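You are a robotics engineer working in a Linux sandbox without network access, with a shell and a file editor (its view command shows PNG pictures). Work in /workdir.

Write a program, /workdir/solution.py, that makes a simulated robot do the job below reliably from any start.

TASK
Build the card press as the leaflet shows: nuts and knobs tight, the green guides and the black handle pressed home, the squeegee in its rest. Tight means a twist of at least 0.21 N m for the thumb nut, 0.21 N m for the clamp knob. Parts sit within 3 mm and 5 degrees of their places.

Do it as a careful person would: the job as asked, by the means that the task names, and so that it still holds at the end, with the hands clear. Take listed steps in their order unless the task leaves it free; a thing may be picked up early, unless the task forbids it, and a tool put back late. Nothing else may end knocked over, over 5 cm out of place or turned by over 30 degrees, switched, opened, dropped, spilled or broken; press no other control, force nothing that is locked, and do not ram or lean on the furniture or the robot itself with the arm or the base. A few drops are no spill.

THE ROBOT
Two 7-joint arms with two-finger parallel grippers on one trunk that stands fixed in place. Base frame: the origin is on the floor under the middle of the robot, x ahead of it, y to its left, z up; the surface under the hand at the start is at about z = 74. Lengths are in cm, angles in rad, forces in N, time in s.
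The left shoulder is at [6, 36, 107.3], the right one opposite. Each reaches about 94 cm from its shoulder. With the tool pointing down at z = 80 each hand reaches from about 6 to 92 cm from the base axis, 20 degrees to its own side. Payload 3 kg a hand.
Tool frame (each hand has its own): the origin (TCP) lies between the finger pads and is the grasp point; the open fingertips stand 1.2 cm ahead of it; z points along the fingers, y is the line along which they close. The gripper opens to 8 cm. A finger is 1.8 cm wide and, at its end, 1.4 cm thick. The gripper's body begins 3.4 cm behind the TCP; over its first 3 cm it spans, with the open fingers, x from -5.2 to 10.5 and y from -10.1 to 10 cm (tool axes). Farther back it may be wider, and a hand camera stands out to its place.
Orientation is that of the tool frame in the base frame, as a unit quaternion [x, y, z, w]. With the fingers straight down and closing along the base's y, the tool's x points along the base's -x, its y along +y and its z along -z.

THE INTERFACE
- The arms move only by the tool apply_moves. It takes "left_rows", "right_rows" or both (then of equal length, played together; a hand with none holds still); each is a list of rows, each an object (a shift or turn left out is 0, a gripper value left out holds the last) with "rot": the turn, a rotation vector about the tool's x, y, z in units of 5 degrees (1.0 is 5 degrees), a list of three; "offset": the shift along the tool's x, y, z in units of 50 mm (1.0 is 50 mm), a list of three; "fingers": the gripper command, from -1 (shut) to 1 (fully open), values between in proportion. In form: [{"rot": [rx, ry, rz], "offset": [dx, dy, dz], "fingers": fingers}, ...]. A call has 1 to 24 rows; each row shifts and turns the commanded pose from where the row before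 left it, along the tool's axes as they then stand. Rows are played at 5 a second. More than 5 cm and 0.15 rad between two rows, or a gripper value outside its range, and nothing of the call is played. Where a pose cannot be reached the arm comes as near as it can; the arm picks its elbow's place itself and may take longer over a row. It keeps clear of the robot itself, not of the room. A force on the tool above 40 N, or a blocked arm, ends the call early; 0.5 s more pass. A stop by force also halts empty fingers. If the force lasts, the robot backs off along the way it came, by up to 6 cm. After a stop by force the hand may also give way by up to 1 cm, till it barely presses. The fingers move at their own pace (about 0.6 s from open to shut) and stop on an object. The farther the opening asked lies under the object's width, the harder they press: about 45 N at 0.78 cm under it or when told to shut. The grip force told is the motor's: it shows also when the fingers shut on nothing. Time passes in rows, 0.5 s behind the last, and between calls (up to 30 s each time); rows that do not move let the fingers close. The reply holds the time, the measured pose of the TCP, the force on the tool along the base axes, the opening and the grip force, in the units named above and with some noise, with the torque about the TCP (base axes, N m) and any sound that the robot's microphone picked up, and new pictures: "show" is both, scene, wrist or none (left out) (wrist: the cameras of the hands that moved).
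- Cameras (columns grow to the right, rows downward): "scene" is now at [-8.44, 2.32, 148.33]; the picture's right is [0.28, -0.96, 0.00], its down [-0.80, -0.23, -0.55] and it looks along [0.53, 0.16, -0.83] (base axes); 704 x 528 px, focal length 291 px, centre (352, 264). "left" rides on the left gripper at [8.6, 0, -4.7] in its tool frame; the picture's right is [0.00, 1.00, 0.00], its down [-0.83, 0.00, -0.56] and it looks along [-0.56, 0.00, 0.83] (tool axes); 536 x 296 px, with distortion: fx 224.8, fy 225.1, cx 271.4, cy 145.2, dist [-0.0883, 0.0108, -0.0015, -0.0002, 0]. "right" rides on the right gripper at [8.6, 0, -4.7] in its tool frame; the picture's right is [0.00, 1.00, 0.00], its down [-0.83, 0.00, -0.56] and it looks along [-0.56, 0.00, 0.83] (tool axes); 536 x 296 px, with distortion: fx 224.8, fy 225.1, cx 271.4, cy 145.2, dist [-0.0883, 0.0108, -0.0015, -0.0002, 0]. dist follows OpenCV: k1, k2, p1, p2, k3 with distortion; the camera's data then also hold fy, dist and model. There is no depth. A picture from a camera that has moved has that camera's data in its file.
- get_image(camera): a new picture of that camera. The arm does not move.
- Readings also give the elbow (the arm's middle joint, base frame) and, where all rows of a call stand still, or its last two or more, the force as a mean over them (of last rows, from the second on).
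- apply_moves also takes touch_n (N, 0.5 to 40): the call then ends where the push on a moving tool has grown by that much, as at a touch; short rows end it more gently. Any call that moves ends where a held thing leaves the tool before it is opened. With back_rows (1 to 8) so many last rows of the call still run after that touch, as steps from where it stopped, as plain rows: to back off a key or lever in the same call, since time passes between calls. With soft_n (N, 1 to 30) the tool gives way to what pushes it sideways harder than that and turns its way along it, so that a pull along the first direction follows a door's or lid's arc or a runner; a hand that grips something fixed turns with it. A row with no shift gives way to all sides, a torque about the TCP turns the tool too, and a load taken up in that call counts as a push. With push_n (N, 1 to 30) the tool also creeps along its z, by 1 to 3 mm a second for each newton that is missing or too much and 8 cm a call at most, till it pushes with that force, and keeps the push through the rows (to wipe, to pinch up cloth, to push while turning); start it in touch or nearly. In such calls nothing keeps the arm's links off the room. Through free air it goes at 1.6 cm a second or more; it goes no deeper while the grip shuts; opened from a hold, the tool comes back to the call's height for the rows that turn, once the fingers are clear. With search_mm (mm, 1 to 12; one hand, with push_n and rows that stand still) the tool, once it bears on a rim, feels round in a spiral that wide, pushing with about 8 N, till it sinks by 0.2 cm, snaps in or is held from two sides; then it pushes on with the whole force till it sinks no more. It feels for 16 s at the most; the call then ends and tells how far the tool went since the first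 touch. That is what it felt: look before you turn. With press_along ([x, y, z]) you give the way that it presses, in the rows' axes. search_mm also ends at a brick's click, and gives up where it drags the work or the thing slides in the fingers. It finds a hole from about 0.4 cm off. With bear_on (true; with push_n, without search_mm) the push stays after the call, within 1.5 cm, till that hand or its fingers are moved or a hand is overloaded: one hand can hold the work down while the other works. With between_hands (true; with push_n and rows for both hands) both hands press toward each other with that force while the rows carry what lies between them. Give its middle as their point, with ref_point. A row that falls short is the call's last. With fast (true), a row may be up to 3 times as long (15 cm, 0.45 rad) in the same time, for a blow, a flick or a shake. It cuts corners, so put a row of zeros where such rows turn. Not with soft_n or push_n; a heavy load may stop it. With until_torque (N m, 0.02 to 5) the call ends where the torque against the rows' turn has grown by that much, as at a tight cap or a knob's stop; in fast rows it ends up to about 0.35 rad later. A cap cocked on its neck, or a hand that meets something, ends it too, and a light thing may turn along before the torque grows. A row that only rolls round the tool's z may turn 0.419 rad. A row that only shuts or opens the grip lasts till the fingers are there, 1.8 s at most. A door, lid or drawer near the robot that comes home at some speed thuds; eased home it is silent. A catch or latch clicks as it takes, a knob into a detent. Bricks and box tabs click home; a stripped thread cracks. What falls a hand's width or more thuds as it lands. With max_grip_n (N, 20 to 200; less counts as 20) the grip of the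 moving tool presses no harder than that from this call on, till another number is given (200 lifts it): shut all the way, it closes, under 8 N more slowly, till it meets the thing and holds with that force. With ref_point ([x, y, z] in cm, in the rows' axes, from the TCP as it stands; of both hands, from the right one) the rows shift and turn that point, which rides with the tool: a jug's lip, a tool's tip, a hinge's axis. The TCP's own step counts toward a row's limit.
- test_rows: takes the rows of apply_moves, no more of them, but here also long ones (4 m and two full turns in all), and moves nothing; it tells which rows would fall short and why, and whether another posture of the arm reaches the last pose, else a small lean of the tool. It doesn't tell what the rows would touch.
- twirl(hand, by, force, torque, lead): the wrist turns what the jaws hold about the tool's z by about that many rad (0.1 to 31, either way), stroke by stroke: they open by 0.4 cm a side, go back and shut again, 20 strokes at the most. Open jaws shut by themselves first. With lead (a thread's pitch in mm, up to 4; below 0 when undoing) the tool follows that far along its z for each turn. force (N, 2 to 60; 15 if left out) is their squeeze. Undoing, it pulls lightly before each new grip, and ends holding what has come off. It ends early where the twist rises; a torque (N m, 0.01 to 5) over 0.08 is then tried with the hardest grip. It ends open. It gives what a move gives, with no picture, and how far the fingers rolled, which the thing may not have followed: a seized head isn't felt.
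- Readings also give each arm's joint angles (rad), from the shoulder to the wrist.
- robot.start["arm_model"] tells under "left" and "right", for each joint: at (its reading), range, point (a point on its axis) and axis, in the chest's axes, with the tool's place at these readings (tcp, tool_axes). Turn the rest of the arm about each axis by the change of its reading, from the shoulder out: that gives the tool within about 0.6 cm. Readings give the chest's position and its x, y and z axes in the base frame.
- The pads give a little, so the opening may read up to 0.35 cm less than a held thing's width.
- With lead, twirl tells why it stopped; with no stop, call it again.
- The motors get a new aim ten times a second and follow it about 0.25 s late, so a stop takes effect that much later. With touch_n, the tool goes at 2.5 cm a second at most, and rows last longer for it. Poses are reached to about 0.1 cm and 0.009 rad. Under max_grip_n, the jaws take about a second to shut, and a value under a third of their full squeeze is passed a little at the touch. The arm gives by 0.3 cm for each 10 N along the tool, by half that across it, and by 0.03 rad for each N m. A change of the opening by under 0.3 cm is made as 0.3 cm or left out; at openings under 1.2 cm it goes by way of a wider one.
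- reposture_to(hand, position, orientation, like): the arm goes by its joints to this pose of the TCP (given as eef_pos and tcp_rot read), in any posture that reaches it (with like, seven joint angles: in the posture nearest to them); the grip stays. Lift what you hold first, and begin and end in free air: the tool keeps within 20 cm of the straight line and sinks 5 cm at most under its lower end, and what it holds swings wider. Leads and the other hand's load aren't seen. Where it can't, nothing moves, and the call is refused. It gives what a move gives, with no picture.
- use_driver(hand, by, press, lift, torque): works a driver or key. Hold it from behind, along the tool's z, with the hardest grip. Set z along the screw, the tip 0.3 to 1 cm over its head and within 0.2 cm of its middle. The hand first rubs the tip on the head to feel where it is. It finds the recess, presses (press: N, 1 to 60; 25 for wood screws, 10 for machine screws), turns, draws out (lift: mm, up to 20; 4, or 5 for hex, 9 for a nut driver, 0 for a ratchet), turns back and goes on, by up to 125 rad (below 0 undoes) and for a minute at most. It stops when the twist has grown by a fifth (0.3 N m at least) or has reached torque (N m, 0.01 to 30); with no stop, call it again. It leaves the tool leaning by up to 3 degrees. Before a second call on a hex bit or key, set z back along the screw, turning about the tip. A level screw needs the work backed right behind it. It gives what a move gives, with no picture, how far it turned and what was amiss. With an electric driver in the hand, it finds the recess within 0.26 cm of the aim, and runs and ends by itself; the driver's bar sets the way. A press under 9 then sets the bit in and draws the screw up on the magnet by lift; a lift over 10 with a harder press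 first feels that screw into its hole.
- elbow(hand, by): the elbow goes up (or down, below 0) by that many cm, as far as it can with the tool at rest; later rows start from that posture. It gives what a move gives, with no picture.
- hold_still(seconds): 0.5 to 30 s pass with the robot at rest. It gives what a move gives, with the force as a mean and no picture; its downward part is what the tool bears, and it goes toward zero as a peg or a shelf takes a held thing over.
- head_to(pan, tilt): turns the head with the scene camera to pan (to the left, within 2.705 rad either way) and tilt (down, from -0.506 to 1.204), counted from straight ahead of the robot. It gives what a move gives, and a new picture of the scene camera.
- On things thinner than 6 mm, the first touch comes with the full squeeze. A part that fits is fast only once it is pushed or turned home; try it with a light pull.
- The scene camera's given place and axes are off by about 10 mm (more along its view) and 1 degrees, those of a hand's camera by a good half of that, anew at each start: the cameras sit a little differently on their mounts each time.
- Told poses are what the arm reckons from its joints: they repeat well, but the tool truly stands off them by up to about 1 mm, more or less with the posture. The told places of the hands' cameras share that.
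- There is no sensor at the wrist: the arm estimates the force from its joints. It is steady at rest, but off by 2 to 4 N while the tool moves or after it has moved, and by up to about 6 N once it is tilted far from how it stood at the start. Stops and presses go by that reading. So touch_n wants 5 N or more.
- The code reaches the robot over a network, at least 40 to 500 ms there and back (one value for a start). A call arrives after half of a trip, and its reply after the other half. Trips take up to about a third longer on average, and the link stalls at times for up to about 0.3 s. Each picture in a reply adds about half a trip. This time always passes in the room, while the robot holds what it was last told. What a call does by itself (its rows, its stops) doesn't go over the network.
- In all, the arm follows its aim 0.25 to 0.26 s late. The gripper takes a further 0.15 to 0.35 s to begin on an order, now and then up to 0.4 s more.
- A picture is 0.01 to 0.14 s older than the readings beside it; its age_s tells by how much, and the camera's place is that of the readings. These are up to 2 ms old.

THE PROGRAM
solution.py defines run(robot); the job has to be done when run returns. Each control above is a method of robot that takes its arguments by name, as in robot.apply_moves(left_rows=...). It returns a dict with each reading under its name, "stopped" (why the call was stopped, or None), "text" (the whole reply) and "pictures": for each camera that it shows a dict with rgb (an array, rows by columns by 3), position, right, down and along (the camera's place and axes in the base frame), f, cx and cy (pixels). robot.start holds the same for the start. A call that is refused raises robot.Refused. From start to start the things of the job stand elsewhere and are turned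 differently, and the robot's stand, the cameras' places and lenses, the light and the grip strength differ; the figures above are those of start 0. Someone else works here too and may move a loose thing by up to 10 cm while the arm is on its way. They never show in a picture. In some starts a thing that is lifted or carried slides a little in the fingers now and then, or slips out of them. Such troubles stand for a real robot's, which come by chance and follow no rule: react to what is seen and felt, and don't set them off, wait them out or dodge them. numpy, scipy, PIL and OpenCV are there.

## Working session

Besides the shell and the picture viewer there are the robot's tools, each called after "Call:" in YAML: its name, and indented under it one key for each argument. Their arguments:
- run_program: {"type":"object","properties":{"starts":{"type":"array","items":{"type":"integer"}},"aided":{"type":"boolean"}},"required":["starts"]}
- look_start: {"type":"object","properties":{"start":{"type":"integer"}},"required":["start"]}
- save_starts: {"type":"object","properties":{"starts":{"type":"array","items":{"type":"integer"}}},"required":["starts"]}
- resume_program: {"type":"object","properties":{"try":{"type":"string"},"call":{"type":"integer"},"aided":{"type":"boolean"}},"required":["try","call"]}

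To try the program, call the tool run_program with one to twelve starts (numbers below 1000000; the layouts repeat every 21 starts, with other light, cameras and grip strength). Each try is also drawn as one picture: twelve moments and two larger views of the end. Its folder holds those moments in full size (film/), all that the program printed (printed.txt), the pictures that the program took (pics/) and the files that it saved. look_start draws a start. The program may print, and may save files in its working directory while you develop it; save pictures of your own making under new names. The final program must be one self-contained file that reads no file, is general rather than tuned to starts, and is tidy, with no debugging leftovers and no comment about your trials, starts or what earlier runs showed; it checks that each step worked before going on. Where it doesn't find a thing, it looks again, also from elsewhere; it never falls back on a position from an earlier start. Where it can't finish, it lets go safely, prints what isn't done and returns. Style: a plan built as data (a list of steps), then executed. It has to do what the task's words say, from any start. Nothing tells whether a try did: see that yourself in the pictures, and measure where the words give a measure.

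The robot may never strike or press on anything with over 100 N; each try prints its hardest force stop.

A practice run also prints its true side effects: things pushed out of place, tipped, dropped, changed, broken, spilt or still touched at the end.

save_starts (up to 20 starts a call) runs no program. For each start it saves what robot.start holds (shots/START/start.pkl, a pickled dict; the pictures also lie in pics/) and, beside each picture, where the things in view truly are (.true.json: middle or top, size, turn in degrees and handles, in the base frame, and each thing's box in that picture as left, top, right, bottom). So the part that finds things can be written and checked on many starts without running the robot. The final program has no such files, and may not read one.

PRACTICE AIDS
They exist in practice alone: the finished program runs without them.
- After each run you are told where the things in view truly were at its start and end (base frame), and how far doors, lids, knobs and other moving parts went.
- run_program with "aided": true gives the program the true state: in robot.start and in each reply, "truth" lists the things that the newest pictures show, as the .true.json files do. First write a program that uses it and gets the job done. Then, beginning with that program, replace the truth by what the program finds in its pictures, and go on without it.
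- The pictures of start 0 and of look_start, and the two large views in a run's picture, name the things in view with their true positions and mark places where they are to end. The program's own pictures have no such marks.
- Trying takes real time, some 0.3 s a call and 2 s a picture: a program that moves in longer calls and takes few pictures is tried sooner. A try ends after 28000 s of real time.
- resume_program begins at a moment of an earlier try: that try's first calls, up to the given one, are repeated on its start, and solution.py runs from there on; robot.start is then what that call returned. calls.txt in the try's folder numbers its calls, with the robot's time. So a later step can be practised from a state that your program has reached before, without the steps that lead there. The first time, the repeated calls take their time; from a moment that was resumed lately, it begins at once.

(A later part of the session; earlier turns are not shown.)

```bash
cd /workdir/src && cat f_world.py g_plan.py
```

```text
# ---------------------------------------------------------------- the workplace

ANY_FLOOR = np.array([0.6, -TABLE_TOP, 1.8 - TABLE_TOP])


def rough_base(light, xs, ys, z):
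    """How well and where the white base shows in a level picture of lightness."""
    return best_match(light, xs, ys, z, (17, 19), lambda x, y: (abs(x) < 14.5) & (abs(y) < 13.5), range(-30, 31, 2))


def guide_hole_pixels(view, base, doubt):
    """Pairs of a guide hole and its place in the view, for a base that may be off by that many cm."""
    grey = view.rgb.mean(2)
    ground = cv2.morphologyEx(grey, cv2.MORPH_CLOSE, np.ones((23, 23), np.uint8))
    _, _, stats, spots = cv2.connectedComponentsWithStats((grey < 0.72 * ground).astype(np.uint8))
    places = view.at_height(spots, base[2, 3])
    expected = np.pi * (0.44 * view.focal[0] / ((places - view.eye) @ view.pose[:3, 2])) ** 2
    round_ = (abs(np.log(stats[:, 4] / expected)) < 0.9) & (stats[:, 4] > 0.55 * stats[:, 2] * stats[:, 3])
    spots, places = spots[round_], places[round_]
    offsets = places[:, None] - carry(base, GUIDE_HOLES)
    best = []
    for shift in offsets[length(offsets) < doubt]:
        misses = length(offsets - shift)
        pairs = [(hole, spots[column.argmin()]) for hole, column in zip(GUIDE_HOLES, misses.T) if column.min() < 1.5]
        best = max(best, pairs, key=len)
    return best if len(best) >= 3 else []


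class Workplace(Scene):
    """The scene, and the two arms that move in it and look at it."""

    def __init__(self, robot):
        super().__init__()
        self.robot = robot
        self.arms = [Arm(robot, hand) for hand in HANDS]
        self.shifts = itertools.cycle((4, -4, 8, -7))

    def other(self, arm):
        return self.arms[arm is self.arms[0]]

    def park(self, arm):
        """Take the arm out to its own side."""
        spot = [arm.shoulder[0] + 34, arm.shoulder[1] + arm.side * 30 + 8, self.table + 30]
        if length(arm.aim[:3, 3] - spot) > 2:
            arm.travel(pose(spot, tool_turn(0)), self.heights())

    def go(self, arm, target, width=None):
        """Send one hand to a pose, after the other has made room."""
        other = self.other(arm)
        nearest = min(arm.side * target[1, 3], arm.side * arm.aim[1, 3])
        if nearest - arm.side * other.aim[1, 3] < 45:
            self.park(other)
        arm.travel(target, self.heights(), width)

    def look_at(self, arm, spot, distance, yaw, pitch, unlike=()):
        """Take the view of a spot that comes nearest to the one asked and differs from some others."""
        camera = arm.mount @ arm.correction
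        options = np.array(list(itertools.product(range(-180, 180, 15), (-30, -20, -10, 0, 10, 20, 30), (0, 4, 9, 16))))
        rots = turn(np.outer(yaw + options[:, 0], Z)) @ turn(np.outer(options[:, 1], Y)) @ DOWN
        tools = np.array([pose(spot - rot @ carry(camera, Z * (distance + more)), rot)
                          for rot, more in zip(rots, options[:, 2])])
        heights = self.heights()
        cost = abs(options[:, 0]) / 30 + abs(options[:, 1] - pitch) / 15 + options[:, 2] / 3
        sight = spot + unit((tools @ camera)[:, None, :3, 3] - spot) * np.arange(2, 9, 0.5)[:, None]
        cost += arm.strain(tools, heights) + 4 * ramp((heights.height(sight, 0.45) - sight[..., 2]).max(1), -1, 0.5)
        cost[heights.headroom(tools, np.vstack([PALM_POINTS, finger_points(8)]), 1.5) < 1.2] = np.inf
        for view in unlike:
            cost += 6 * ramp(angle(sight[:, 0] - spot, view.eye - spot), 45, 10)
        if cost.min() == np.inf:
            raise Setback(f"the {arm.hand} camera cannot see that place")
        self.go(arm, tools[cost.argmin()], None if arm.load else 8)
        return arm.look()

    def nearer_arm(self, spot):
        return min(self.arms, key=lambda arm: length(arm.shoulder - spot))

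    def find_base(self):
        """Place the base roughly with the scene camera, then by its holes with a hand camera."""
        picture = self.robot.start["pictures"]["scene"]
        grid = np.arange(15, 105, 0.5), np.arange(-60, 90, 0.5), TABLE_HEIGHT - TABLE_TOP
        for pan in (0.2, 0.6, -0.3, 0.2):
            view = View(picture)
            match, base = rough_base(np.log(view.sample(view.project(level_points(*grid))).min(-1).clip(5)), *grid)
            dbg('rough base', match, P(base))
            if match > 0.45:
                self.set_fixtures(base, base @ pose([11, 0, TABLE_TOP]))
                view = self.look_at(self.arms[0], carry(base, [-6, 0, 0]), 28, 0, 10)
                holes = guide_hole_pixels(view, base, 12)
                if holes:
                    base = shifted(base, np.mean([view.at_height(pixel, base[2, 3])[0] - carry(base, hole)
                                                  for hole, pixel in holes], 0))
                    return self.set_fixtures(base, base @ pose([16, 0, TABLE_TOP]))
            for arm in self.arms:
                arm.move(pose(arm.shoulder + [36, 20 * arm.side, 5], DOWN), 20)
            picture = self.robot.head_to(pan=pan, tilt=0.9)["pictures"]["scene"]
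        raise Setback("the base of the press is not to be seen")

    def calibrate(self):
        """Look at the base from several sides and then at the whole table; solve for the base's pose,
        and for how each camera sits and what it sees as white."""
        shots, face = [], level_points(np.arange(-9, 7), np.arange(-11, 12), 0).reshape(-1, 3)
        for arm in self.arms:
            whites = []
            for yaw, pitch, distance, x in ((0, 0, 27, -3), (-40, 10, 21, -6), (0, 30, 22, -5), (40, -20, 20, -7),
                                            (80, 30, 20, -6), (130, 0, 21, -6)):
                view = self.look_at(arm, carry(self.base, [x, 0, 0]), distance, -arm.side * yaw, pitch)
                shots.append((arm, view, guide_hole_pixels(view, self.base, 4.5)))
                points = carry(self.base, face)
                whites.extend(view.sample(view.project(points)[None])[0][view.shows(points)])
            arm.white = np.median(whites, 0)
        if any(sum(bool(holes) for taker, _, holes in shots if taker is arm) < 3 for arm in self.arms):
            raise Setback("the holes of the base are not to be seen")
        self.solve_cameras(shots)
        self.first_survey = self.survey()
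        self.solve_cameras(shots + [(arm, view, guide_hole_pixels(view, self.base, 0.6))
                                    for arm, view in self.first_survey])

    def survey(self, shift=0):
        """Views from above of the whole table, each with the arm that took it."""
        shots = []
        for arm, columns in zip(self.arms[::-1], ((-10, -26, -42), (42, 26, 10))):
            for number, y in enumerate(columns):
                for x in (-14, 2, 18)[::1 - 2 * (number % 2)]:
                    spot = carry(self.mat, [x + shift, y + arm.side * shift, MAT_TOP])
                    shots.append((arm, self.look_at(arm, spot, 27, 0, 20)))
        return shots

    def solve_cameras(self, shots):
        state = [arm.correction for arm in self.arms] + [self.base]

        def apply(step):
            moved = [nudged(matrix, part) for matrix, part in zip(state, step.reshape(3, 6))]
            for arm, view, _ in shots:
                view.pose = view.told @ moved[self.arms.index(arm)]
            return moved

        def hole_misses(step):
            base = apply(step)[2]
            return np.concatenate([view.project(carry(base, hole)) - pixel
                                   for _, view, holes in shots for hole, pixel in holes])

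        def edge_misses(step):
            base = apply(step)[2]
            return np.concatenate([trace.misses(base) for trace in traces])
        spread = np.r_[np.full(15, 2.0), 1e-4, 1e-4, 3]
        for scale in (20, 5, 1.5, 1):
            state = apply(robust_step(hole_misses, 1.0, scale, np.zeros(18), spread))
        for reach in (3, 2, 1.5):
            traces = [Trace(view, BASE, state[2], reach) for _, view, _ in shots]
            weights = np.concatenate([t.weights * (1 + 3 * BASE.marked[t.index]) for t in traces])
            state = apply(robust_step(edge_misses, weights, 0.5 * reach, np.zeros(18), spread))
        dbg('calibrated', P(state[2]), [len(h) for _, _, h in shots], [round(float(edge_score(BASE, state[2], [v])), 2) for _, v, _ in shots], difference(np.eye(4), state[0]), difference(np.eye(4), state[1]))
        if edge_score(BASE, state[2], [view for _, view, _ in shots]) < 0.45:
            raise Setback("the pictures of the base do not agree")
        for arm, correction in zip(self.arms, state):
            arm.correction = correction
        self.set_fixtures(state[2], state[2] @ inverse(self.base) @ self.leaflet)

    def overview(self, shots, earlier=()):
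        return Overview([view for _, view in shots], self.mat[:2, 3], [view for _, view in earlier])

    def take_stock(self, overview, floors):
        """Look in an overview for all loose parts whose places are not known, then closely at doubtful finds."""
        doubtful = []
        for kind in KINDS.values():
            missing = [part for part in self.parts if part.kind is kind and part.pose is None]
            finds = self.search(kind, overview, floors, missing) if missing else []
            dbg('found', kind.name, len(missing), *['%.2f %s;' % (s, P(a)) for s, a in finds[:len(missing) + 2]]) if missing else 0
            spares = [at for score, at in finds[len(missing):len(missing) + 3] if score > 0.15]
            for part, (score, at) in zip(missing, finds):
                part.pose = at if score > 0.15 else None
                if 0.15 < score < (0.35 if kind.vivid else 0.55):
                    doubtful.append((part, spares))
        for part, spares in doubtful:
            while not self.confirm(part) and spares:
                part.pose = spares.pop(0)

    def confirm(self, part):
        try:
            self.measure(part, self.look_around(self.nearer_arm(part.pose[:3, 3]), part, 0))
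        except Setback:
            part.pose = None
        return part.pose is not None

    def review(self):
        """Repeat the first survey: follow the base, forget what has gone, and find what is missing."""
        shots = []
        for arm, view in self.first_survey:
            self.go(arm, view.told @ inverse(arm.mount), 8)
            shots.append((arm, arm.look()))
        overview, top = self.overview(shots, self.first_survey), self.base[2, 3]
        _, guess = rough_base(colour_map("pale", overview.level(top)), overview.xs, overview.ys, top)
        self.track_base([view for view in overview.views if length((view.eye - self.base[:3, 3])[:2]) < 25], guess)
        for part in self.parts:
            if part.pose is not None and not part.seated \
                    and rating(part.kind, part.pose, overview.nearest(part.pose[:3, 3]), self.solids(part)) < 0.36:
                part.forget()
        self.take_stock(overview, self.table + ANY_FLOOR)

    def find(self, part):
        """Look for a lost part again, from elsewhere."""
        if part.pose is None:
            self.take_stock(self.overview(self.survey(next(self.shifts))), self.table + ANY_FLOOR)
        if part.pose is None:
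            raise Setback(f"a {part.kind.name} is not to be seen")

    def measure(self, part, views):
        """Fit a part anew to close views. If they do not show it there, its place is unknown again."""
        kind, others = part.kind, self.solids(part)
        guesses = [part.pose] + (hull_guesses(kind, part.pose[:3, 3], views, others) if kind.vivid else [])
        score, at = self.best_fit(kind, guesses, views, others)
        dbg_measure(self, part, score, at, views, others)
        if score < (0.27 if kind.vivid else 0.36):
            part.forget()
            raise Setback(f"the {kind.name} is not where it was")
        part.pose = at

    def look_around(self, arm, part, yaw):
        """Close views of a part from both sides of this yaw of the tool."""
        spot = carry(part.pose, part.kind.middle)
        yaws = sorted((yaw - 50, yaw + 50), key=lambda turned: abs(wrap(turned - heading(-arm.aim[:3, 0]))))
        views = []
        for turned in yaws:
            views.append(self.look_at(arm, spot, 11 + part.kind.shape.radius, turned, 0, views))
        return views

    def track_base(self, views, guess=None):
        """Measure the base anew if enough of it shows: a light push slides it on its mat."""
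        others, fits = self.part_solids(), []
        if max(Trace(view, BASE, self.base, 1.5, others).share for view in views) < 0.11:
            return
        far = (self.base, 0.3) if guess is None else (guess, 1)
        for start, doubt, reaches in ((self.base, 0.3, (3, 2, 1.5)), (*far, (9, 6, 4, 3, 2, 1.5))):
            start = pose(np.r_[start[:2, 3], self.mat[2, 3]], start)
            fits.append(fit(BASE, start, views, reaches, (doubt, doubt, 0.01, 1e-3, 1e-3, doubt), others))
        scores = [edge_score(BASE, base, views, others) for base in fits]
        dbg('track', np.array(scores), difference(self.base, fits[int(scores[1] > scores[0] + 0.05)]))
        if max(scores) < 0.45:
            raise Setback("the base is not where it was")
        self.set_base(fits[1] if scores[1] > scores[0] + 0.05 else fits[0])


# ---------------------------------------------------------------- choosing grasps

STEEPEST = 58
REGRASP = 12
# How much wider than a part the fingers open, the room around them, and the cost of not having it.
GAPES = (0.4, 0, np.inf), (0.7, 0.15, 6), (1.4, 0.45, 1.5)


def tilt(tools):
    return angle(tools[..., :3, 2], -Z)


def finger_room(tools, widths, heights, within=0):
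    return heights.headroom(tools, finger_points(widths), within) > 0.07


def room_cost(tools, widths, heights):
    """How cramped the hand is at each pose around a part of that width; infinite without room."""
    widths = np.broadcast_to(widths, len(tools))
    cost = np.where(tilt(tools) < STEEPEST, (tilt(tools) / 25) ** 2 + tilt(tools) / 25, np.inf)
    for lift, gape, within, penalty in [(0, 0, 0, np.inf), (1.5, *GAPES[0])] + [(0, *entry) for entry in GAPES]:
        left = np.flatnonzero(cost < np.inf)
        raised = shifted(tools[left], lift * way_up(tools[left]))
        cost[left[~finger_room(raised, widths[left] + gape, heights, within)]] += penalty
    for within, needed, penalty in ((0.45, 0.2, np.inf), (1.5, 0.6, 1.5)):
        left = np.flatnonzero(cost < np.inf)
        cost[left[heights.headroom(tools[left], PALM_POINTS, within) < needed]] += penalty
    return cost


def opening(tool, width, heights):
    """The widest opening around a part of that width for which there is room."""
    gapes = [gape for gape, within, _ in GAPES if finger_room(tool[None], width + gape, heights, within)[0]]
    return min(8, width + max(gapes, default=GAPES[0][0]))


def pose_cost(arms, tools, widths, heights):
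    """For each arm, the cost of working at each tool pose and of coming down to it."""
    room = room_cost(tools, widths, heights)
    free = np.flatnonzero(room < np.inf)
    costs = np.tile(room, (len(arms), 1))
    for arm, cost in zip(arms, costs):
        cost[free] += np.maximum(arm.strain(tools[free], heights), arm.strain(shifted(tools[free], 5 * Z), heights))
    return costs


def grasp_costs(arms, kind, at, heights, allowed=np.s_[:]):
    """By arm and grasp, for a part at this pose: the least cost, and the tool pose that has it."""
    tools = kind.tools(at)
    costs = np.full((len(arms), *tools.shape[:2]), np.inf)
    widths = np.repeat(kind.widths[allowed], tools.shape[1])
    costs[:, allowed] = pose_cost(arms, tools[allowed].reshape(-1, 4, 4), widths, heights).reshape(len(arms), -1, tools.shape[1])
    return costs.min(2), tools[np.arange(len(tools)), costs.argmin(2)]


def rough_grasp(arms, kind, at, heights):
    """The cost, the arm, the tool pose and the width of any grasp that gets hold of a part that lies
    awkwardly. The part may turn as the fingers shut."""
    skin, options = carry(at, kind.skin), []
    points = [kind.middle, *(point for point in kind.hold_points if length(point) > 1.5)]
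    for point, yaw, pitch, depth in itertools.product(points, range(0, 360, 10), SOME_PITCH, (0.25, 0.55, 0.85)):
        spot, rot = carry(at, point), tool_turn(yaw, pitch)
        along, across, _ = ((skin - spot) @ tool_turn(yaw)).T
        across = across[abs(along) < 1.6 + abs(pitch) / 30]
        tool = pose(spot + rot @ [0, (across.min() + across.max()) / 2, -depth], rot)
        options.append((tool, np.ptp(across), np.ptp(across) + length(point - kind.middle) + 6 * depth))
    tools, widths, costs = map(np.array, zip(*options))
    costs = np.where(widths < 7.4, costs, np.inf) + pose_cost(arms, tools, widths, heights)
    arm, best = np.unravel_index(costs.argmin(), costs.shape)
    dbg('rough', kind.name, costs.min(), HANDS[arm], widths[best], P(tools[best] @ pose(rot=DOWN)))
    return costs.min(), arms[arm], tools[best], widths[best]


def best_drag(arms, part, heights):
    """The cost, the arm, the tool pose and the shift with which the shut fingertips, set on top of a part,
    draw it out of a cramped spot. Ways that have been tried count against a shift."""
    skin, middle = carry(part.pose, part.kind.skin), carry(part.pose, part.kind.middle)

    def hindrance(shift):
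        bumps = [np.maximum(0, heights.height(skin + share * shift, within) - skin[:, 2]).mean()
                 for share, within in ((0.25, 0), (0.5, 0), (0.75, 0), (1, 0), (1, 1.5))]
        off_table = heights.height(skin + 2.5 * shift).min() == 0
        return (sum(bumps) + 9 * off_table + 0.02 * abs(shift @ part.pose[:3, part.kind.lengthwise])
                + sum(0.3 * ramp(angle(shift, tried), 60, 0) for tried in part.drags))
    shift = min(circle(3.5, 0, 16), key=hindrance)
    spots = carry(part.pose, part.kind.hold_points)[:, None] + np.vstack([0 * Z, circle(0.7, 0, 6)])
    tools = np.array([pose(spot, tool_turn(yaw, pitch)) for spot in spots.reshape(-1, 3)
                      for yaw in range(0, 360, 30) for pitch in (-25, 0, 25)])
    tools[:, 2, 3] -= HeightMap(part.solids()).headroom(tools, FINGER_POINTS, 0)
    costs = sum(pose_cost(arms, shifted(tools, share * shift), 0, heights) for share in (0, 0.5, 1))
    costs += 3 * length((tools[:, :3, 3] - middle)[:, :2])
    arm, best = np.unravel_index(costs.argmin(), costs.shape)
    dbg('drag', part.kind.name, costs.min(), HANDS[arm], P(tools[best] @ pose(rot=DOWN)), middle, shift)
    return costs.min(), arms[arm], tools[best], shift


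LEVEL = HeightMap([box((5, 65), (-30, 30), (0, 1))])
LEVEL_SPOT = np.array([35, 0, 1])


def release(kind, grip, width, up, highest=0.15):
    """The cost and the tool pose for letting go of a held part on a floor at the origin, so that it
    comes to lie with this direction of it up. It may hang that high over the floor."""
    ups = kind.symmetries[:, :3, :3] @ unit(up) @ grip[:3, :3].T
    up = ups[ups[:, 2].argmin()]
    lean = angle(up, -Z)
    if lean > STEEPEST + kind.slack:
        return np.inf, None
    slacks = np.linspace(0, min(lean, kind.slack), 3)
    tools = np.array([pose(rot=DOWN @ turn(unit(np.cross(up, -Z)) * (lean - slack))) for slack in slacks])
    below, fingers = (-(tools[:, 2, :3] @ points.T).min(1)
                      for points in (carry(grip, kind.shape.corners), finger_points(width + 1.4)))
    hang = np.clip(fingers + 0.1 - below, 0, highest)
    tools[:, 2, 3] = below + hang
    costs = room_cost(shifted(tools, LEVEL_SPOT), width, LEVEL) + slacks / 4 + 8 * hang
    return costs.min(), tools[costs.argmin()]


class Handling:
    """The ways to bring a kind of part to its goal: in one grasp, or by setting it down in between
    to turn it over or to change hands."""

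    def __init__(self, scene, kind, goal, heights):
        self.scene, self.arms, self.kind, self.goal = scene, scene.arms, kind, goal
        self.direct = grasp_costs(self.arms, kind, goal, heights, kind.fitting)[0]
        arrive = np.array([[release(kind, inverse(grasp), width, up)[0]
                            for grasp, width in zip(kind.grasps, kind.widths)] for up in kind.lies])
        leave = np.array([self.level_costs(rest) for rest in kind.rests])
        self.onward = self.direct + kind.costs
        for _ in kind.lies:
            self.from_rest = (leave + self.onward.min(0)).min(1)
            self.onward = np.minimum(self.direct, REGRASP + (arrive + self.from_rest[:, None]).min(0)) + kind.costs

    def level_costs(self, lying):
        """The cost of each grasp of the part as it lies on a free floor at the origin."""
        tools = self.kind.tools(shifted(lying, LEVEL_SPOT))
        widths = np.repeat(self.kind.widths, tools.shape[1])
        return room_cost(tools.reshape(-1, 4, 4), widths, LEVEL).reshape(len(tools), -1).min(1)

    def first_grasp(self, at, heights):
        """The cost, the arm, the tool pose and the width of the best grasp of a part at this pose."""
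        costs, tools = grasp_costs(self.arms, self.kind, at, heights, self.onward.min(0) < np.inf)
        costs += self.onward
        arm, grasp = np.unravel_index(costs.argmin(), costs.shape)
        dbg_plan(self, arm, grasp, costs, tools, at)
        return costs.min(), self.arms[arm], tools[arm, grasp], self.kind.widths[grasp]

    def goal_tool(self, arm):
        """The best tool pose that puts the held part at its goal; None if this grip will not do."""
        if self.kind.axial and angle(arm.grip[:3, 2], -Z) > 8:
            return None
        spins = np.array([pose(rot=turn(Z * spin)) for spin in range(0, 360, 10)])
        tools = self.goal @ (spins if self.kind.axial else self.kind.symmetries) @ inverse(arm.grip)
        costs = pose_cost([arm], shifted(tools, 0.1 * Z), arm.width, self.scene.heights())[0]
        return tools[costs.argmin()] if costs.min() < np.inf else None

    def resting_place(self, arm, aside):
        """The pose in which to let go of the held part so that a better grasp can follow. Put aside, it
        keeps its lie and stays off the base. Without room anywhere, it goes back to where it was."""
        kind, heights = self.kind, self.scene.heights()
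        places = np.array([pose(spot, turn(Z * yaw)) for spot in self.scene.free_spots(kind.shape.radius, aside)
                           for yaw in range(0, 360, 30)])
        options = []
        for up, onward in [(arm.source[2, :3], 99), *([] if aside else zip(kind.lies, self.from_rest))]:
            cost, tool = release(kind, arm.grip, arm.width, up, 0.6)
            if cost < np.inf and len(places):
                options.append((cost + onward, tool))
        for _, tool in sorted(options, key=lambda option: option[0]):
            costs = pose_cost([arm], places @ tool, arm.width, heights)[0]
            lying = kind.grounded(kind.levelled(tool @ arm.grip))
            likely = np.argsort(self.level_costs(lying) + self.onward.min(0))[:4]

            def total(number):
                onward = grasp_costs(self.arms, kind, places[number] @ lying, heights, likely)[0] + self.onward
                return costs[number] + min(99, onward.min())
            if costs.min() < np.inf:
                dbg('rest', P(lying))
                return places[min(np.argsort(costs)[:60], key=total)] @ tool @ arm.grip
        return arm.source
```

```bash
cd /workdir/src && cat d_find.py c_view.py
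```

```text
# ---------------------------------------------------------------- finding things in pictures

def ramp(value, zero, one):
    return np.clip((value - zero) / (one - zero), 0, 1)


def colour_map(name, rgb):
    """How well each pixel fits the named colour, from 0 to 1; rgb is in shares of the base's white."""
    logs = np.log(np.maximum(rgb, 0) + 0.02)
    red, blue, light = logs[..., 0] - logs[..., 1], logs[..., 2] - logs[..., 1], rgb[..., 1]
    grey = [(red + blue, -0.08, 0), (blue, -0.08, -0.02), (blue, 0.3, 0.2), (red, 0.15, 0.08)]
    rules = {"blue": [(blue, 0.2, 0.5)],
             "red": [(red + 0.6 * blue, 0.25, 0.55)],
             "yellow": [(blue, -0.4, -0.7), (red, -0.15, 0), (red + 0.25 * blue, 0.25, 0.15)],
             "green": [(red, -0.2, -0.45), (blue, -0.18, -0.32)],
             "teal": [(red, -0.2, -0.3), (blue, -0.25, -0.15), (blue, 0.15, 0.05)],
             "wood": [(red + 0.45 * blue, 0.02, 0.05), (blue, -0.03, -0.1)],
             "pale": grey + [(light, 0.3, 0.45)],
             "black": grey + [(light, 0.7, 0.5)]}[name]
    return np.maximum(np.min([ramp(*rule) for rule in rules], 0), ramp(light, 0.22, 0.16) * (name == "black"))


def level_points(xs, ys, z):
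    return np.stack([*np.meshgrid(xs, ys, indexing="ij"), np.full((len(xs), len(ys)), z)], -1)


def peaks(image, count, apart):
    """The rows and columns of the highest local peaks."""
    spots = np.argwhere((image >= cv2.dilate(image, np.ones((apart, apart), np.uint8))) & (image > 0))
    return spots[np.argsort(-image[tuple(spots.T)])[:count]]


def best_match(image, xs, ys, z, half, pattern, yaws):
    """How well and where on a level picture a pattern fits best; pattern(x, y) is its brightness."""
    cell = xs[1] - xs[0]
    rows, columns = (round(side / cell) for side in half)
    grid = level_points(np.arange(-rows, rows + 1), np.arange(-columns, columns + 1), 0) * cell
    best = -1, None
    for yaw in yaws:
        template = pattern(*np.moveaxis(grid @ turn(Z * yaw), -1, 0)[:2]).astype(np.float32)
        _, match, _, (column, row) = cv2.minMaxLoc(cv2.matchTemplate(image, template, cv2.TM_CCOEFF_NORMED))
        if match > best[0]:
            best = match, pose([xs[row + rows], ys[column + columns], z], turn(Z * yaw))
    return best


class Overview:
    """Views of the table, blended into pictures from straight above for any height. Earlier views
    from the same places tell what is new."""

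    CELL = 0.2

    def __init__(self, views, middle, earlier=()):
        self.views, self.levels = views, {}
        self.xs, self.ys = middle[0] + np.arange(-26, 40, self.CELL), middle[1] + np.arange(-62, 62, self.CELL)
        self.earlier = Overview(earlier, middle) if earlier else None

    def blend(self, z, picture):
        """The views as if all they show were at this height; picture(view) has three channels."""
        size = len(self.ys), len(self.xs)
        points = cv2.resize(level_points(self.xs, self.ys, round(z * 2) / 2), (size[0] // 3, size[1] // 3))
        total = np.zeros((*size[::-1], 4), np.float32)
        for view in self.views:
            near = (1 + (length(points[..., :2] - view.eye[:2]) / 12) ** 2) ** -5
            pixels = cv2.resize(view.project(points).astype(np.float32), size)
            weighted = np.dstack([picture(view) * view.feather, view.feather]).astype(np.float32)
            total += view.sample(pixels, weighted, cv2.INTER_LINEAR) * cv2.resize(np.float32(near), size)[..., None]
        return total[..., :3] / (total[..., 3:] + 1e-12)

    def level(self, z):
        if round(z * 2) not in self.levels:
            self.levels[round(z * 2)] = self.blend(z, lambda view: view.rgb / view.white)
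        return self.levels[round(z * 2)]

    def news(self, z):
        """A weight that is low where nothing has changed."""
        if not self.earlier:
            return np.ones((len(self.xs), len(self.ys)), np.float32)
        change = length(np.log(self.level(z) + 0.08) - np.log(self.earlier.level(z) + 0.08))
        change = cv2.dilate(cv2.erode(change, np.ones((3, 3))), np.ones((9, 9)))
        return 0.3 + 0.7 * ramp(change, 0.12, 0.25)

    def nearest(self, spot):
        views = [view for view in self.views if view.shows(spot[None])[0]]
        return sorted(views, key=lambda view: length(view.eye - spot))[:5]

    def spot(self, row, column, z):
        return np.array([self.xs[row], self.ys[column], z])

    def colour_spots(self, kind, z, free, count):
        """The middles of the largest patches of a part's colour."""
        shade = colour_map(kind.colour, self.level(z)) * self.news(z) * free(level_points(self.xs, self.ys, z))
        shade = cv2.morphologyEx(shade.astype(np.float32), cv2.MORPH_OPEN, np.ones((3, 3)))
        shade = cv2.GaussianBlur(shade, (0, 0), 0.55 * kind.shape.radius / self.CELL)
        return [self.spot(*peak, z) for peak in peaks(shade - 0.04, count, 11)]

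    def outline_guesses(self, kind, floor, free, count, others):
        """Poses on a floor of this height at which the part's outline and colour fit best."""
        guesses = []
        for rest in kind.rests:
            top = floor + np.median(carry(rest, kind.shape.points[kind.shape.seen_from(500 * rest[2, :3])[0]])[:, 2])
            picture = self.level(top)
            slopes = [cv2.Sobel(picture, cv2.CV_32F, 1 - k, k) / (0.15 + 0.25 * picture) for k in (1, 0)]
            field = np.dstack([(slopes[0] ** 2 - slopes[1] ** 2).sum(2), 2 * (slopes[0] * slopes[1]).sum(2)])
            field = cv2.GaussianBlur(field / (1 + length(field)[..., None]), (0, 0), 0.6)
            field *= self.blend(top, lambda view: np.dstack([view.unexplained(others)] * 3))[..., :2] ** 3
            field = np.dstack([field, colour_map(kind.colour, picture)]) * self.news(top)[..., None]
            step = min(12, 40 / kind.shape.radius)
            yaws = np.arange(0, 360 / (kind.fold if abs(rest[2, 2]) > 0.99 else 1), step)
            poses = [pose(rot=turn(Z * yaw)) @ rest for yaw in yaws]
            margin = int(kind.shape.radius / self.CELL) + 6
            field = np.pad(field, ((margin, margin), (margin, margin), (0, 0)))
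            best = which = 0
            for number, at in enumerate(poses):
                match = cv2.matchTemplate(field, self.stencil(kind, at, margin), cv2.TM_CCORR)
                best, which = np.maximum(best, match), np.where(match > best, number, which)
            guesses += [(best[row, column], shifted(poses[which[row, column]], self.spot(row, column, floor)))
                        for row, column in peaks(best * free(level_points(self.xs, self.ys, top)), count, 11)]
        guesses.sort(key=lambda guess: -guess[0])
        return [at for _, at in guesses[:count + 2]]

    def stencil(self, kind, at, margin):
        """What the part looks like from above: the directions of its edges, and where its colour is."""
        shape, stencil = kind.shape, np.zeros((2 * margin + 1, 2 * margin + 1, 3), np.float32)

        def cells(points):
            return np.rint(carry(at, points)[:, :2] / self.CELL + margin).astype(np.int32)
        index, _ = shape.seen_from(carry(inverse(at), 500 * Z))
        tangents = shape.tangents[index] @ at[:2, :3].T
        weights = shape.weights[index] * length(tangents) * (1 + shape.crosswise[index])
        double = 2 * np.radians(heading(tangents) + 90)
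        np.add.at(stencil, tuple(cells(shape.points[index]).T),
                  np.c_[np.cos(double), np.sin(double), 0 * double] * (weights / weights.sum())[:, None])
        inside = np.zeros(stencil.shape[:2], np.uint8)
        for solid in kind.painted:
            cv2.fillConvexPoly(inside, cv2.convexHull(cells(solid.corners)[:, ::-1].copy()), 1)
        around = cv2.dilate(inside, np.ones((9, 9), np.uint8)) - cv2.dilate(inside, np.ones((3, 3), np.uint8))
        stencil[..., 2] = inside / inside.sum() - 0.7 * around / around.sum()
        return stencil


def tangent_planes(kind, spot, view, others):
    """Planes through the eye that touch the patch of a part's colour at the spot: normals and offsets."""
    middle = view.project(spot)
    reach = 1.35 * kind.shape.radius * view.focal[0] / abs((spot - view.eye) @ view.pose[:3, 2])
    labels = view.patches(kind.colour)
    pixels = np.argwhere(labels)[:, ::-1]
    pixels = pixels[length(pixels - middle) < reach]
    owners = labels[pixels[:, 1], pixels[:, 0]]
    central = owners[length(pixels - middle) < 0.6 * reach]
    if len(central) < 15:
        return []
    pixels = pixels[owners == np.bincount(central).argmax()]
    ways = circle(1, 0, 20)[:, :2]
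    touch = pixels[(pixels @ ways.T).argmax(0)] + 0.3 * ways
    normals = unit(np.cross(view.rays(touch), view.rays(touch + ways[:, ::-1] * [1, -1])))
    beyond = view.eye + view.rays(touch + 2 * ways) * (length(spot - view.eye) - 1)
    return np.c_[normals, normals @ view.eye][view.shows(beyond, others)]


def hull_guesses(kind, spot, views, others):
    """Poses at which the part's hull touches the rim of its patch of colour in every view."""
    planes = np.array([plane for view in views for plane in tangent_planes(kind, spot, view, others)])
    if len(planes) < 12:
        return []
    normals = planes[:, :3]
    gaps = planes[:, 3] - normals @ spot - ((normals @ kind.turns) @ kind.shape.corners.T).max(-1)
    weights = np.ones(gaps.shape)
    for _ in range(4):
        weighted = normals.T * weights[:, None]
        shifts = np.linalg.solve(weighted @ normals + 0.02 * np.eye(3), weighted @ gaps[..., None])[..., 0]
        weights = 1 / (1 + ((gaps - shifts @ normals.T) / 0.12) ** 2)
    resting, guesses = (kind.turns[:, 2] @ kind.ups.T).max(1) > 0.98, []
    for allowed, count in ((resting, 4), (~resting, 2)):
        cost = np.where(allowed, -np.log(weights).mean(1), np.inf)
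        for _ in range(count):
            best = cost.argmin()
            guesses.append(pose(spot + shifts[best], kind.turns[best]))
            cost[angle(kind.turns[:, :, 2], kind.turns[best, :, 2]) < 50] = np.inf
    return guesses


def colour_score(kind, at, views, others=()):
    """The share of the part's visible painted surface that has its colour. Bare metal looks pale only
    on top: its sides mirror the mat."""
    points = carry(at, kind.painted[0].roof(kind.paint, at[2, :3]) if kind.colour == "pale" else kind.paint)
    shades = [colour_map(kind.colour, view.sample(view.project(points)[None])[0] / view.white)[view.shows(points, others)]
              for view in views]
    return sum(map(np.sum, shades)) / (sum(map(len, shades)) + 1)


def rating(kind, at, views, others=()):
    """How well the views bear out a part at this pose, from 0 to 1."""
    colour = ramp(colour_score(kind, at, views, others), 0, 0.65)
    return colour and colour * edge_score(kind.shape, at, views, others, own=not kind.vivid)


@dataclass(eq=False)
class Part:
    """One part of the kit. seated: the step that has put it in its place; placings: how often it has been
    put there; drags: the shifts by which it has been dragged."""
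    kind: Kind
    pose: np.ndarray = None
    last_seen: np.ndarray = None
    seated: object = None
    placings: int = 0
    drags: tuple = ()

    def forget(self):
        self.pose, self.last_seen = None, self.pose

    def solids(self):
        return [solid.moved(self.pose) for solid in self.kind.shape.solids]


class Scene:
    """Where the fixtures and the parts are. A part that is held, or not found yet, has no pose."""

    def __init__(self):
        self.parts = []

    def set_fixtures(self, mat, leaflet):
        """The mat has the frame in which the base first stands."""
        self.mat, self.leaflet = mat, leaflet
        self.table = mat[2, 3] + TABLE_TOP
        self.floors = [TABLE.moved(mat), MAT.moved(mat)]
        self.set_base(mat)

    def set_base(self, base):
        """Move the base with all that is seated on it."""
        for part in self.parts:
            if part.seated:
                part.pose = base @ inverse(self.base) @ part.pose
        self.base = base
        self.fixtures = ([solid.moved(self.mat) for solid in (RACK, *HOLDER)]
                         + [solid.moved(base) for solid in BASE.solids] + [LEAFLET.moved(self.leaflet)])
        self.ground = HeightMap(self.floors + self.fixtures)
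        self.mapped = [], self.ground

    def part_solids(self, without=None):
        return [solid for part in self.parts if part is not without and part.pose is not None
                for solid in part.solids()]

    def solids(self, without=None):
        return self.fixtures + self.part_solids(without)

    def heights(self, without=None):
        state = [part.pose.tobytes() for part in self.parts if part is not without and part.pose is not None]
        if state != self.mapped[0]:
            self.mapped = state, HeightMap(self.part_solids(without), self.ground)
        return self.mapped[1]

    def over_base(self, points, margin):
        return BASE.solids[0].gap(carry(inverse(self.base), points) * [1, 1, 0]) < margin

    def free_spots(self, radius, off_base):
        """Some level spots with room around them, spread over the mat and the base."""
        heights = self.heights()
        grid = carry(self.mat, level_points(np.arange(-10, 13, 2), np.arange(-40, 41, 2), 0).reshape(-1, 3))
        disc = np.vstack([circle(r, 0, 36) for r in np.linspace(0, radius + 2, 20)])
        tops = heights.height(grid[:, None] + disc, 0.45)
        grid[:, 2] = tops.max(1)
        holes = length(grid[:, None] - carry(self.base, GUIDE_HOLES)).min(1)
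        grid = grid[(np.ptp(tops, axis=1) < 0.1) & (grid[:, 2] < self.ground.height(grid) + 0.1)
                    & (holes > 3.5) & ~(off_base & self.over_base(grid, 1))]
        crowding = np.maximum(0, heights.height(grid[:, None] + 2.2 * disc) - grid[:, 2:]).mean(1)
        spots = []
        for spot in grid[np.argsort(crowding + abs(grid[:, 1]) / 200)]:
            if all(length(spot - other) > 7 for other in spots):
                spots.append(spot)
        return spots[:16]

    def find_leaflet(self, overview):
        """The leaflet stands behind the base; its white lower edge shows on the wood."""
        pale = colour_map("pale", overview.level(self.table))
        pale[overview.xs < self.base[0, 3] + 15.5] = 0
        match, rough = best_match(pale, overview.xs, overview.ys, self.table, (5, 25),
                                  lambda x, y: (abs(y) < 21.2) * (x > 0) * np.where(x < 1.5, 1, 0.6), range(-20, 21))
        dbg('leaflet', match, P(inverse(self.base) @ rough))
        if match > 0.4:
            self.set_fixtures(self.base, fit(Shape([LEAFLET], spacing=1), rough, overview.views, (6, 4, 3, 2),
                                             (1, 1, 1e-3, 1e-3, 1e-3, 3), self.fixtures[:-1]))

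    def plausibility(self, kind, at, others):
        """1 for a pose at which the part rests on something; less where it floats or sinks in."""
        skin = carry(at, kind.skin)
        near = [solid for solid in others if length(solid.centre - at[:3, 3]) < solid.radius + kind.shape.radius]
        gaps = [solid.gap(skin).min() for solid in self.floors + near]
        sunk = min(gaps[:2] if kind.vivid else gaps)
        return min(np.interp(min(gaps), (0.2, 0.55), (1, 0.5)), np.interp(-sunk, (0.2, 0.55, 0.8), (1, 0.5, 0.2)))

    def settled(self, kind, at):
        """The nearest pose in which the part would rest on level ground."""
        at = kind.levelled(at)
        gap = self.ground.headroom(at[None], kind.skin, 0)[0]
        return shifted(at, -Z * gap * (abs(gap) < 0.8))

    def draped(self, kind, at, heights):
        """The part let down at this spot and tipped so that it lies as low as it can."""
        tips = level_points(range(-42, 43, 6), range(-42, 43, 6), 0).reshape(-1, 3)
        poses = np.array([pose(at[:3, 3], rot) for rot in turn(tips) @ kind.levelled(at)[:3, :3]])
        room = heights.headroom(poses, kind.skin, 0)
        return shifted(poses[room.argmax()], -room.max() * Z)

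    def best_fit(self, kind, guesses, views, others):
        """The rating and the pose that fit best, from the guesses and what looks like the best of them."""
        fits = []

        def attempt(guess, reaches=(4, 3, 2, 1.5), level=False):
            spot, lean = pose(guess[:3, 3]), 0.01 if level else 20
            at = fit(kind.shape, spot, views, reaches, (2, 2, 2, lean, lean, 20), others, inverse(spot) @ guess)
            usual = kind.vivid or at[2, 2] > 0.7 or kind.two_sided and at[2, 2] < -0.7
            score = rating(kind, at, views, others) * self.plausibility(kind, at, others)
            fits.append((score * (1 if usual else 0.8) * (1.07 if level else 1), at))
            dbg_alt(*fits[-1])
            fits.sort(key=lambda entry: -entry[0])
        for guess in guesses:
            attempt(guess)
        if not fits or fits[0][0] < 0.06:
            return 0, None
        attempt(self.settled(kind, fits[0][1]), (10, 7, 5, 3, 2, 1.5), level=True)
        if fits[0][0] < 0.5:
            heights = HeightMap(others, self.ground)
            for guess in [nudged(fits[0][1], np.r_[by, 0, 0, 0]) for by in circle(kind.shape.radius / 7, 0, 4)]:
                attempt(guess, (6, 4, 3, 2, 1.5))
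                if not kind.vivid:
                    attempt(self.draped(kind, guess, heights), (10, 7, 5, 3, 2, 1.5))
            for guess in () if kind.vivid else kind.tumbled(fits[0][1]):
                attempt(guess, (6, 4, 4, 3, 2, 1.5))
        for _ in range(3):
            attempt(fits[0][1])
        for twin in kind.lookalikes(fits[0][1]):
            attempt(twin)
        for guess in (fits[0][1], guesses[0]):
            attempt(self.settled(kind, guess), level=True)
        return fits[0]

    def search(self, kind, overview, floors, missing):
        """Ratings and poses of the likeliest new parts of a kind that lie on floors of these heights."""
        heights, others, count = self.heights(), self.solids(), len(missing)
        guesses = [[part.last_seen] for part in missing if part.last_seen is not None]

        def off_leaflet(spots):
            return self.fixtures[-1].gap(spots) > 0.5

        def uncovered(tops):
            return heights.height(tops) < tops[..., 2] + 1
        for floor in floors:
            if kind.vivid:
                guesses += [hull_guesses(kind, spot, overview.nearest(spot), others)
                            for spot in overview.colour_spots(kind, floor + 1, off_leaflet, count + 5)]
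            else:
                guesses += [[guess, self.draped(kind, guess, heights)]
                            for guess in overview.outline_guesses(kind, floor, uncovered, count + 2, others)]
        found = [self.best_fit(kind, poses, overview.nearest(poses[0][:3, 3]), others) for poses in guesses if poses]
        kept = [(None, part.pose) for part in self.parts if part.kind is kind and part.pose is not None]
        known = len(kept)
        for score, at in sorted(found, key=lambda entry: -entry[0]):
            if score > 0 and off_leaflet(at[:3, 3]) \
                    and all(length((at - other)[:3, 3]) > max(1.8, kind.shape.radius / 2) for _, other in kept):
                kept.append((score, at))
        return kept[known:]


# ---------------------------------------------------------------- pictures

def camera_pose(picture):
    axes = np.stack([picture[name] for name in ("right", "down", "along")], 1)
    return pose(picture["position"], Rotation.from_matrix(axes).as_matrix())


class View:
    """A picture with the pose of its camera, and the solids of the hand that took it."""

    def __init__(self, picture, correction=np.eye(4), hand_solids=(), white=None):
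        self.told = camera_pose(picture)
        self.pose = self.told @ correction
        self.hand_solids = list(hand_solids)
        self.focal = np.array([picture["f"], picture.get("fy", picture["f"])])
        self.middle = np.array([picture["cx"], picture["cy"]])
        self.dist = np.array(picture.get("dist", np.zeros(5)), float)
        self.rgb = cv2.GaussianBlur(np.asarray(picture["rgb"], np.float32), (0, 0), 0.6)
        self.size = np.array(self.rgb.shape[1::-1])
        self.white = white
        self.labels, self.known = {}, (None, None)

    @property
    def eye(self):
        return self.pose[:3, 3]

    def project(self, points):
        local = (points - self.eye) @ self.pose[:3, :3]
        flat = np.clip(local[..., :2] / np.maximum(local[..., 2:], 0.05), -3, 3)
        x, y = flat[..., 0], flat[..., 1]
        k1, k2, p1, p2 = self.dist[:4]
        square = x * x + y * y
        gain = 1 + k1 * square + k2 * square ** 2
        bent = np.stack([x * gain + 2 * p1 * x * y + p2 * (square + 2 * x * x),
                         y * gain + 2 * p2 * x * y + p1 * (square + 2 * y * y)], -1)
        return bent * self.focal + self.middle

    def rays(self, pixels):
        flat = (np.reshape(pixels, (-1, 1, 2)) - self.middle) / self.focal
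        flat = cv2.undistortPoints(flat, np.eye(3), self.dist)[:, 0]
        return unit(np.c_[flat, np.ones(len(flat))] @ self.pose[:3, :3].T)

    def at_height(self, pixels, z):
        rays = self.rays(pixels)
        return self.eye + rays * (z - self.eye[2]) / np.minimum(rays[:, 2:], -0.01)

    def shows(self, points, others=()):
        """Which points are in the picture and hidden neither by the hand nor by other solids."""
        pixels = self.project(points)
        shown = ((pixels > 2) & (pixels < self.size - 3)).all(1)
        if shown.any():
            middle = points[shown].mean(0)
            spread, sight = length(points[shown] - middle).max(), self.eye - middle
            for solid in [*self.hand_solids, *others]:
                along = np.clip((solid.centre - middle) @ sight / (sight @ sight), 0, 1)
                if length(middle + along * sight - solid.centre) < solid.radius + spread:
                    shown[shown] = ~solid.hides(points[shown], self.eye)
        return shown

    def sample(self, pixels, image=None, method=cv2.INTER_CUBIC):
        return cv2.remap(self.rgb if image is None else image, np.asarray(pixels, np.float32), None,
                         method, borderMode=cv2.BORDER_REPLICATE)

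    def unexplained(self, solids):
        """A mask of the pixels that lie on no edge of these solids."""
        if self.known[0] is not solids:
            mask = np.ones(self.size[::-1], np.uint8)
            for solid in solids:
                points = solid.shape.points[solid.shape.seen_from(self.eye)[0]]
                columns, rows = np.rint(self.project(points[self.shows(points, solids)])).astype(int).T
                mask[rows, columns] = 0
            self.known = solids, cv2.erode(mask, np.ones((5, 5), np.uint8))
        return self.known[1]

    def patches(self, colour):
        """The numbered patches of a colour."""
        if colour not in self.labels:
            mask = (colour_map(colour, self.rgb / self.white) > 0.5).astype(np.uint8)
            self.labels[colour] = cv2.connectedComponents(cv2.medianBlur(mask, 3), ltype=cv2.CV_16U)[1]
        return self.labels[colour]

    @cached_property
    def feather(self):
        """A weight for each pixel that fades at the picture's rim and at the fingers."""
        free = np.pad(np.ones(self.size[::-1] - 2, np.uint8), 1)
        for solid in self.hand_solids:
            cv2.fillConvexPoly(free, cv2.convexHull(self.project(solid.corners).astype(np.int32)), 0)
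        return np.clip((cv2.distanceTransform(free, cv2.DIST_L2, 3) - 3) / 25, 0, 1)[..., None] ** 2


class Trace:
    """The edge points of a shape in one view, each matched to the nearest clear edge there."""

    def __init__(self, view, shape, at, reach, others=()):
        self.view = view
        index, contour = shape.seen_from(carry(inverse(at), view.eye))
        shown = view.shows(carry(at, shape.points[index]), others)
        self.share = shape.weights[index[shown]].sum() / (shape.weights[index].sum() + 1e-9)
        self.index, self.contour = index[shown], contour[shown]
        self.points = shape.points[self.index]
        pixels = view.project(carry(at, self.points))
        run = view.project(carry(at, self.points + 0.01 * shape.tangents[self.index])) - pixels
        self.normals = unit(run)[:, ::-1] * [1, -1]
        self.extent = shape.weights[self.index] * np.minimum(length(run) / 0.12, 1)
        self.targets, self.weights, self.support = pixels, self.extent, self.extent
        if len(pixels):
            self.match(pixels, unit(run), reach)

    def match(self, pixels, tangents, reach):
        steps = np.arange(-reach - 1, reach + 1.01, 0.5)
        line = pixels[:, None] + steps[:, None] * self.normals[:, None]
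        before, after = (self.view.sample(line + side * tangents[:, None]) for side in (-0.6, 0.6))
        colours = (before + after) / 2
        across = length(colours[:, 2:] - colours[:, :-2])
        along = length(after - before)[:, 1:-1] / 1.2
        steps = steps[1:-1]
        contrast = across / (3 + 0.05 * colours[:, 1:-1].mean(-1))
        clear = contrast ** 2 / (1 + contrast ** 2) * (across / (np.hypot(across, along) + 1e-6)) ** 6
        peaks = np.zeros(across.shape, bool)
        peaks[:, 1:-1] = (across[:, 1:-1] >= across[:, :-2]) & (across[:, 1:-1] > across[:, 2:])
        merit = peaks * clear * contrast ** 0.3 * np.exp(-(steps / reach) ** 2)
        rows, best = np.arange(len(pixels)), np.clip(merit.argmax(1), 1, len(steps) - 2)
        low, top, high = (across[rows, best + k] for k in (-1, 0, 1))
        found = steps[best] + np.clip(0.25 * (high - low) / (2 * top - low - high + 1e-6), -0.3, 0.3)
        self.targets = pixels + found[:, None] * self.normals
        self.weights = self.extent * (peaks * clear)[rows, best]
        self.support = self.weights * np.exp(-(found / 1.1) ** 2)

    def misses(self, at):
        """How many pixels each point lies off its edge, with the shape at this pose."""
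        return ((self.view.project(carry(at, self.points)) - self.targets) * self.normals).sum(1)


def robust_step(misses, weights, scale, pull, spread):
    """The step that best cancels misses(step); a prior of that spread draws it toward pull."""
    count = len(pull)
    now = misses(np.zeros(count))
    slope = np.stack([(misses(0.01 * axis) - now) / 0.01 for axis in np.eye(count)], 1)
    prior, step = 1 / np.square(spread), np.zeros(count)
    for width in (2 * scale, scale, scale):
        weighted = slope.T * weights / (1 + ((now + slope @ step) / width) ** 2) ** 2
        step = np.linalg.solve(weighted @ slope + np.diag(prior), prior * pull - weighted @ now)
    return step


def fit(shape, start, views, reaches=(5, 4, 3, 2, 1.5), spread=(2, 20), others=(), within=np.eye(4)):
    """The pose near the start at which the shape's edges meet those in the views. With a pose of the
    shape within a frame, the start and the spread are those of that frame."""
    at, spread = start, np.repeat(spread, 6 // len(spread))
    for reach in reaches if views else ():
        traces = [Trace(view, shape, at @ within, reach, others) for view in views]

        def misses(step):
            moved = nudged(at, step) @ within
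            return np.concatenate([trace.misses(moved) for trace in traces])
        weights = np.concatenate([trace.weights for trace in traces])
        at = nudged(at, robust_step(misses, weights, 0.6 * reach, difference(at, start), spread))
    return at @ within


def edge_score(shape, at, views, others=(), own=False):
    """The share of the shape's visible edges that the views bear out; long edges alone count little.
    With own, edges that the other solids account for do not count."""
    traces = [Trace(view, shape, at, 1.5, others) for view in views]
    if max((trace.share for trace in traces), default=0) < 0.1:
        return 0.0
    support, extent, crosswise = np.hstack([
        np.array([trace.support, trace.extent, shape.crosswise[trace.index]])
        * (trace.view.sample(trace.targets[None], trace.view.unexplained(others)) if own else 1)
        for trace in traces if len(trace.index)])
    return min(support.sum() / (extent.sum() + 1), 1.5 * (support @ crosswise + 2) / (extent @ crosswise + 3))
```

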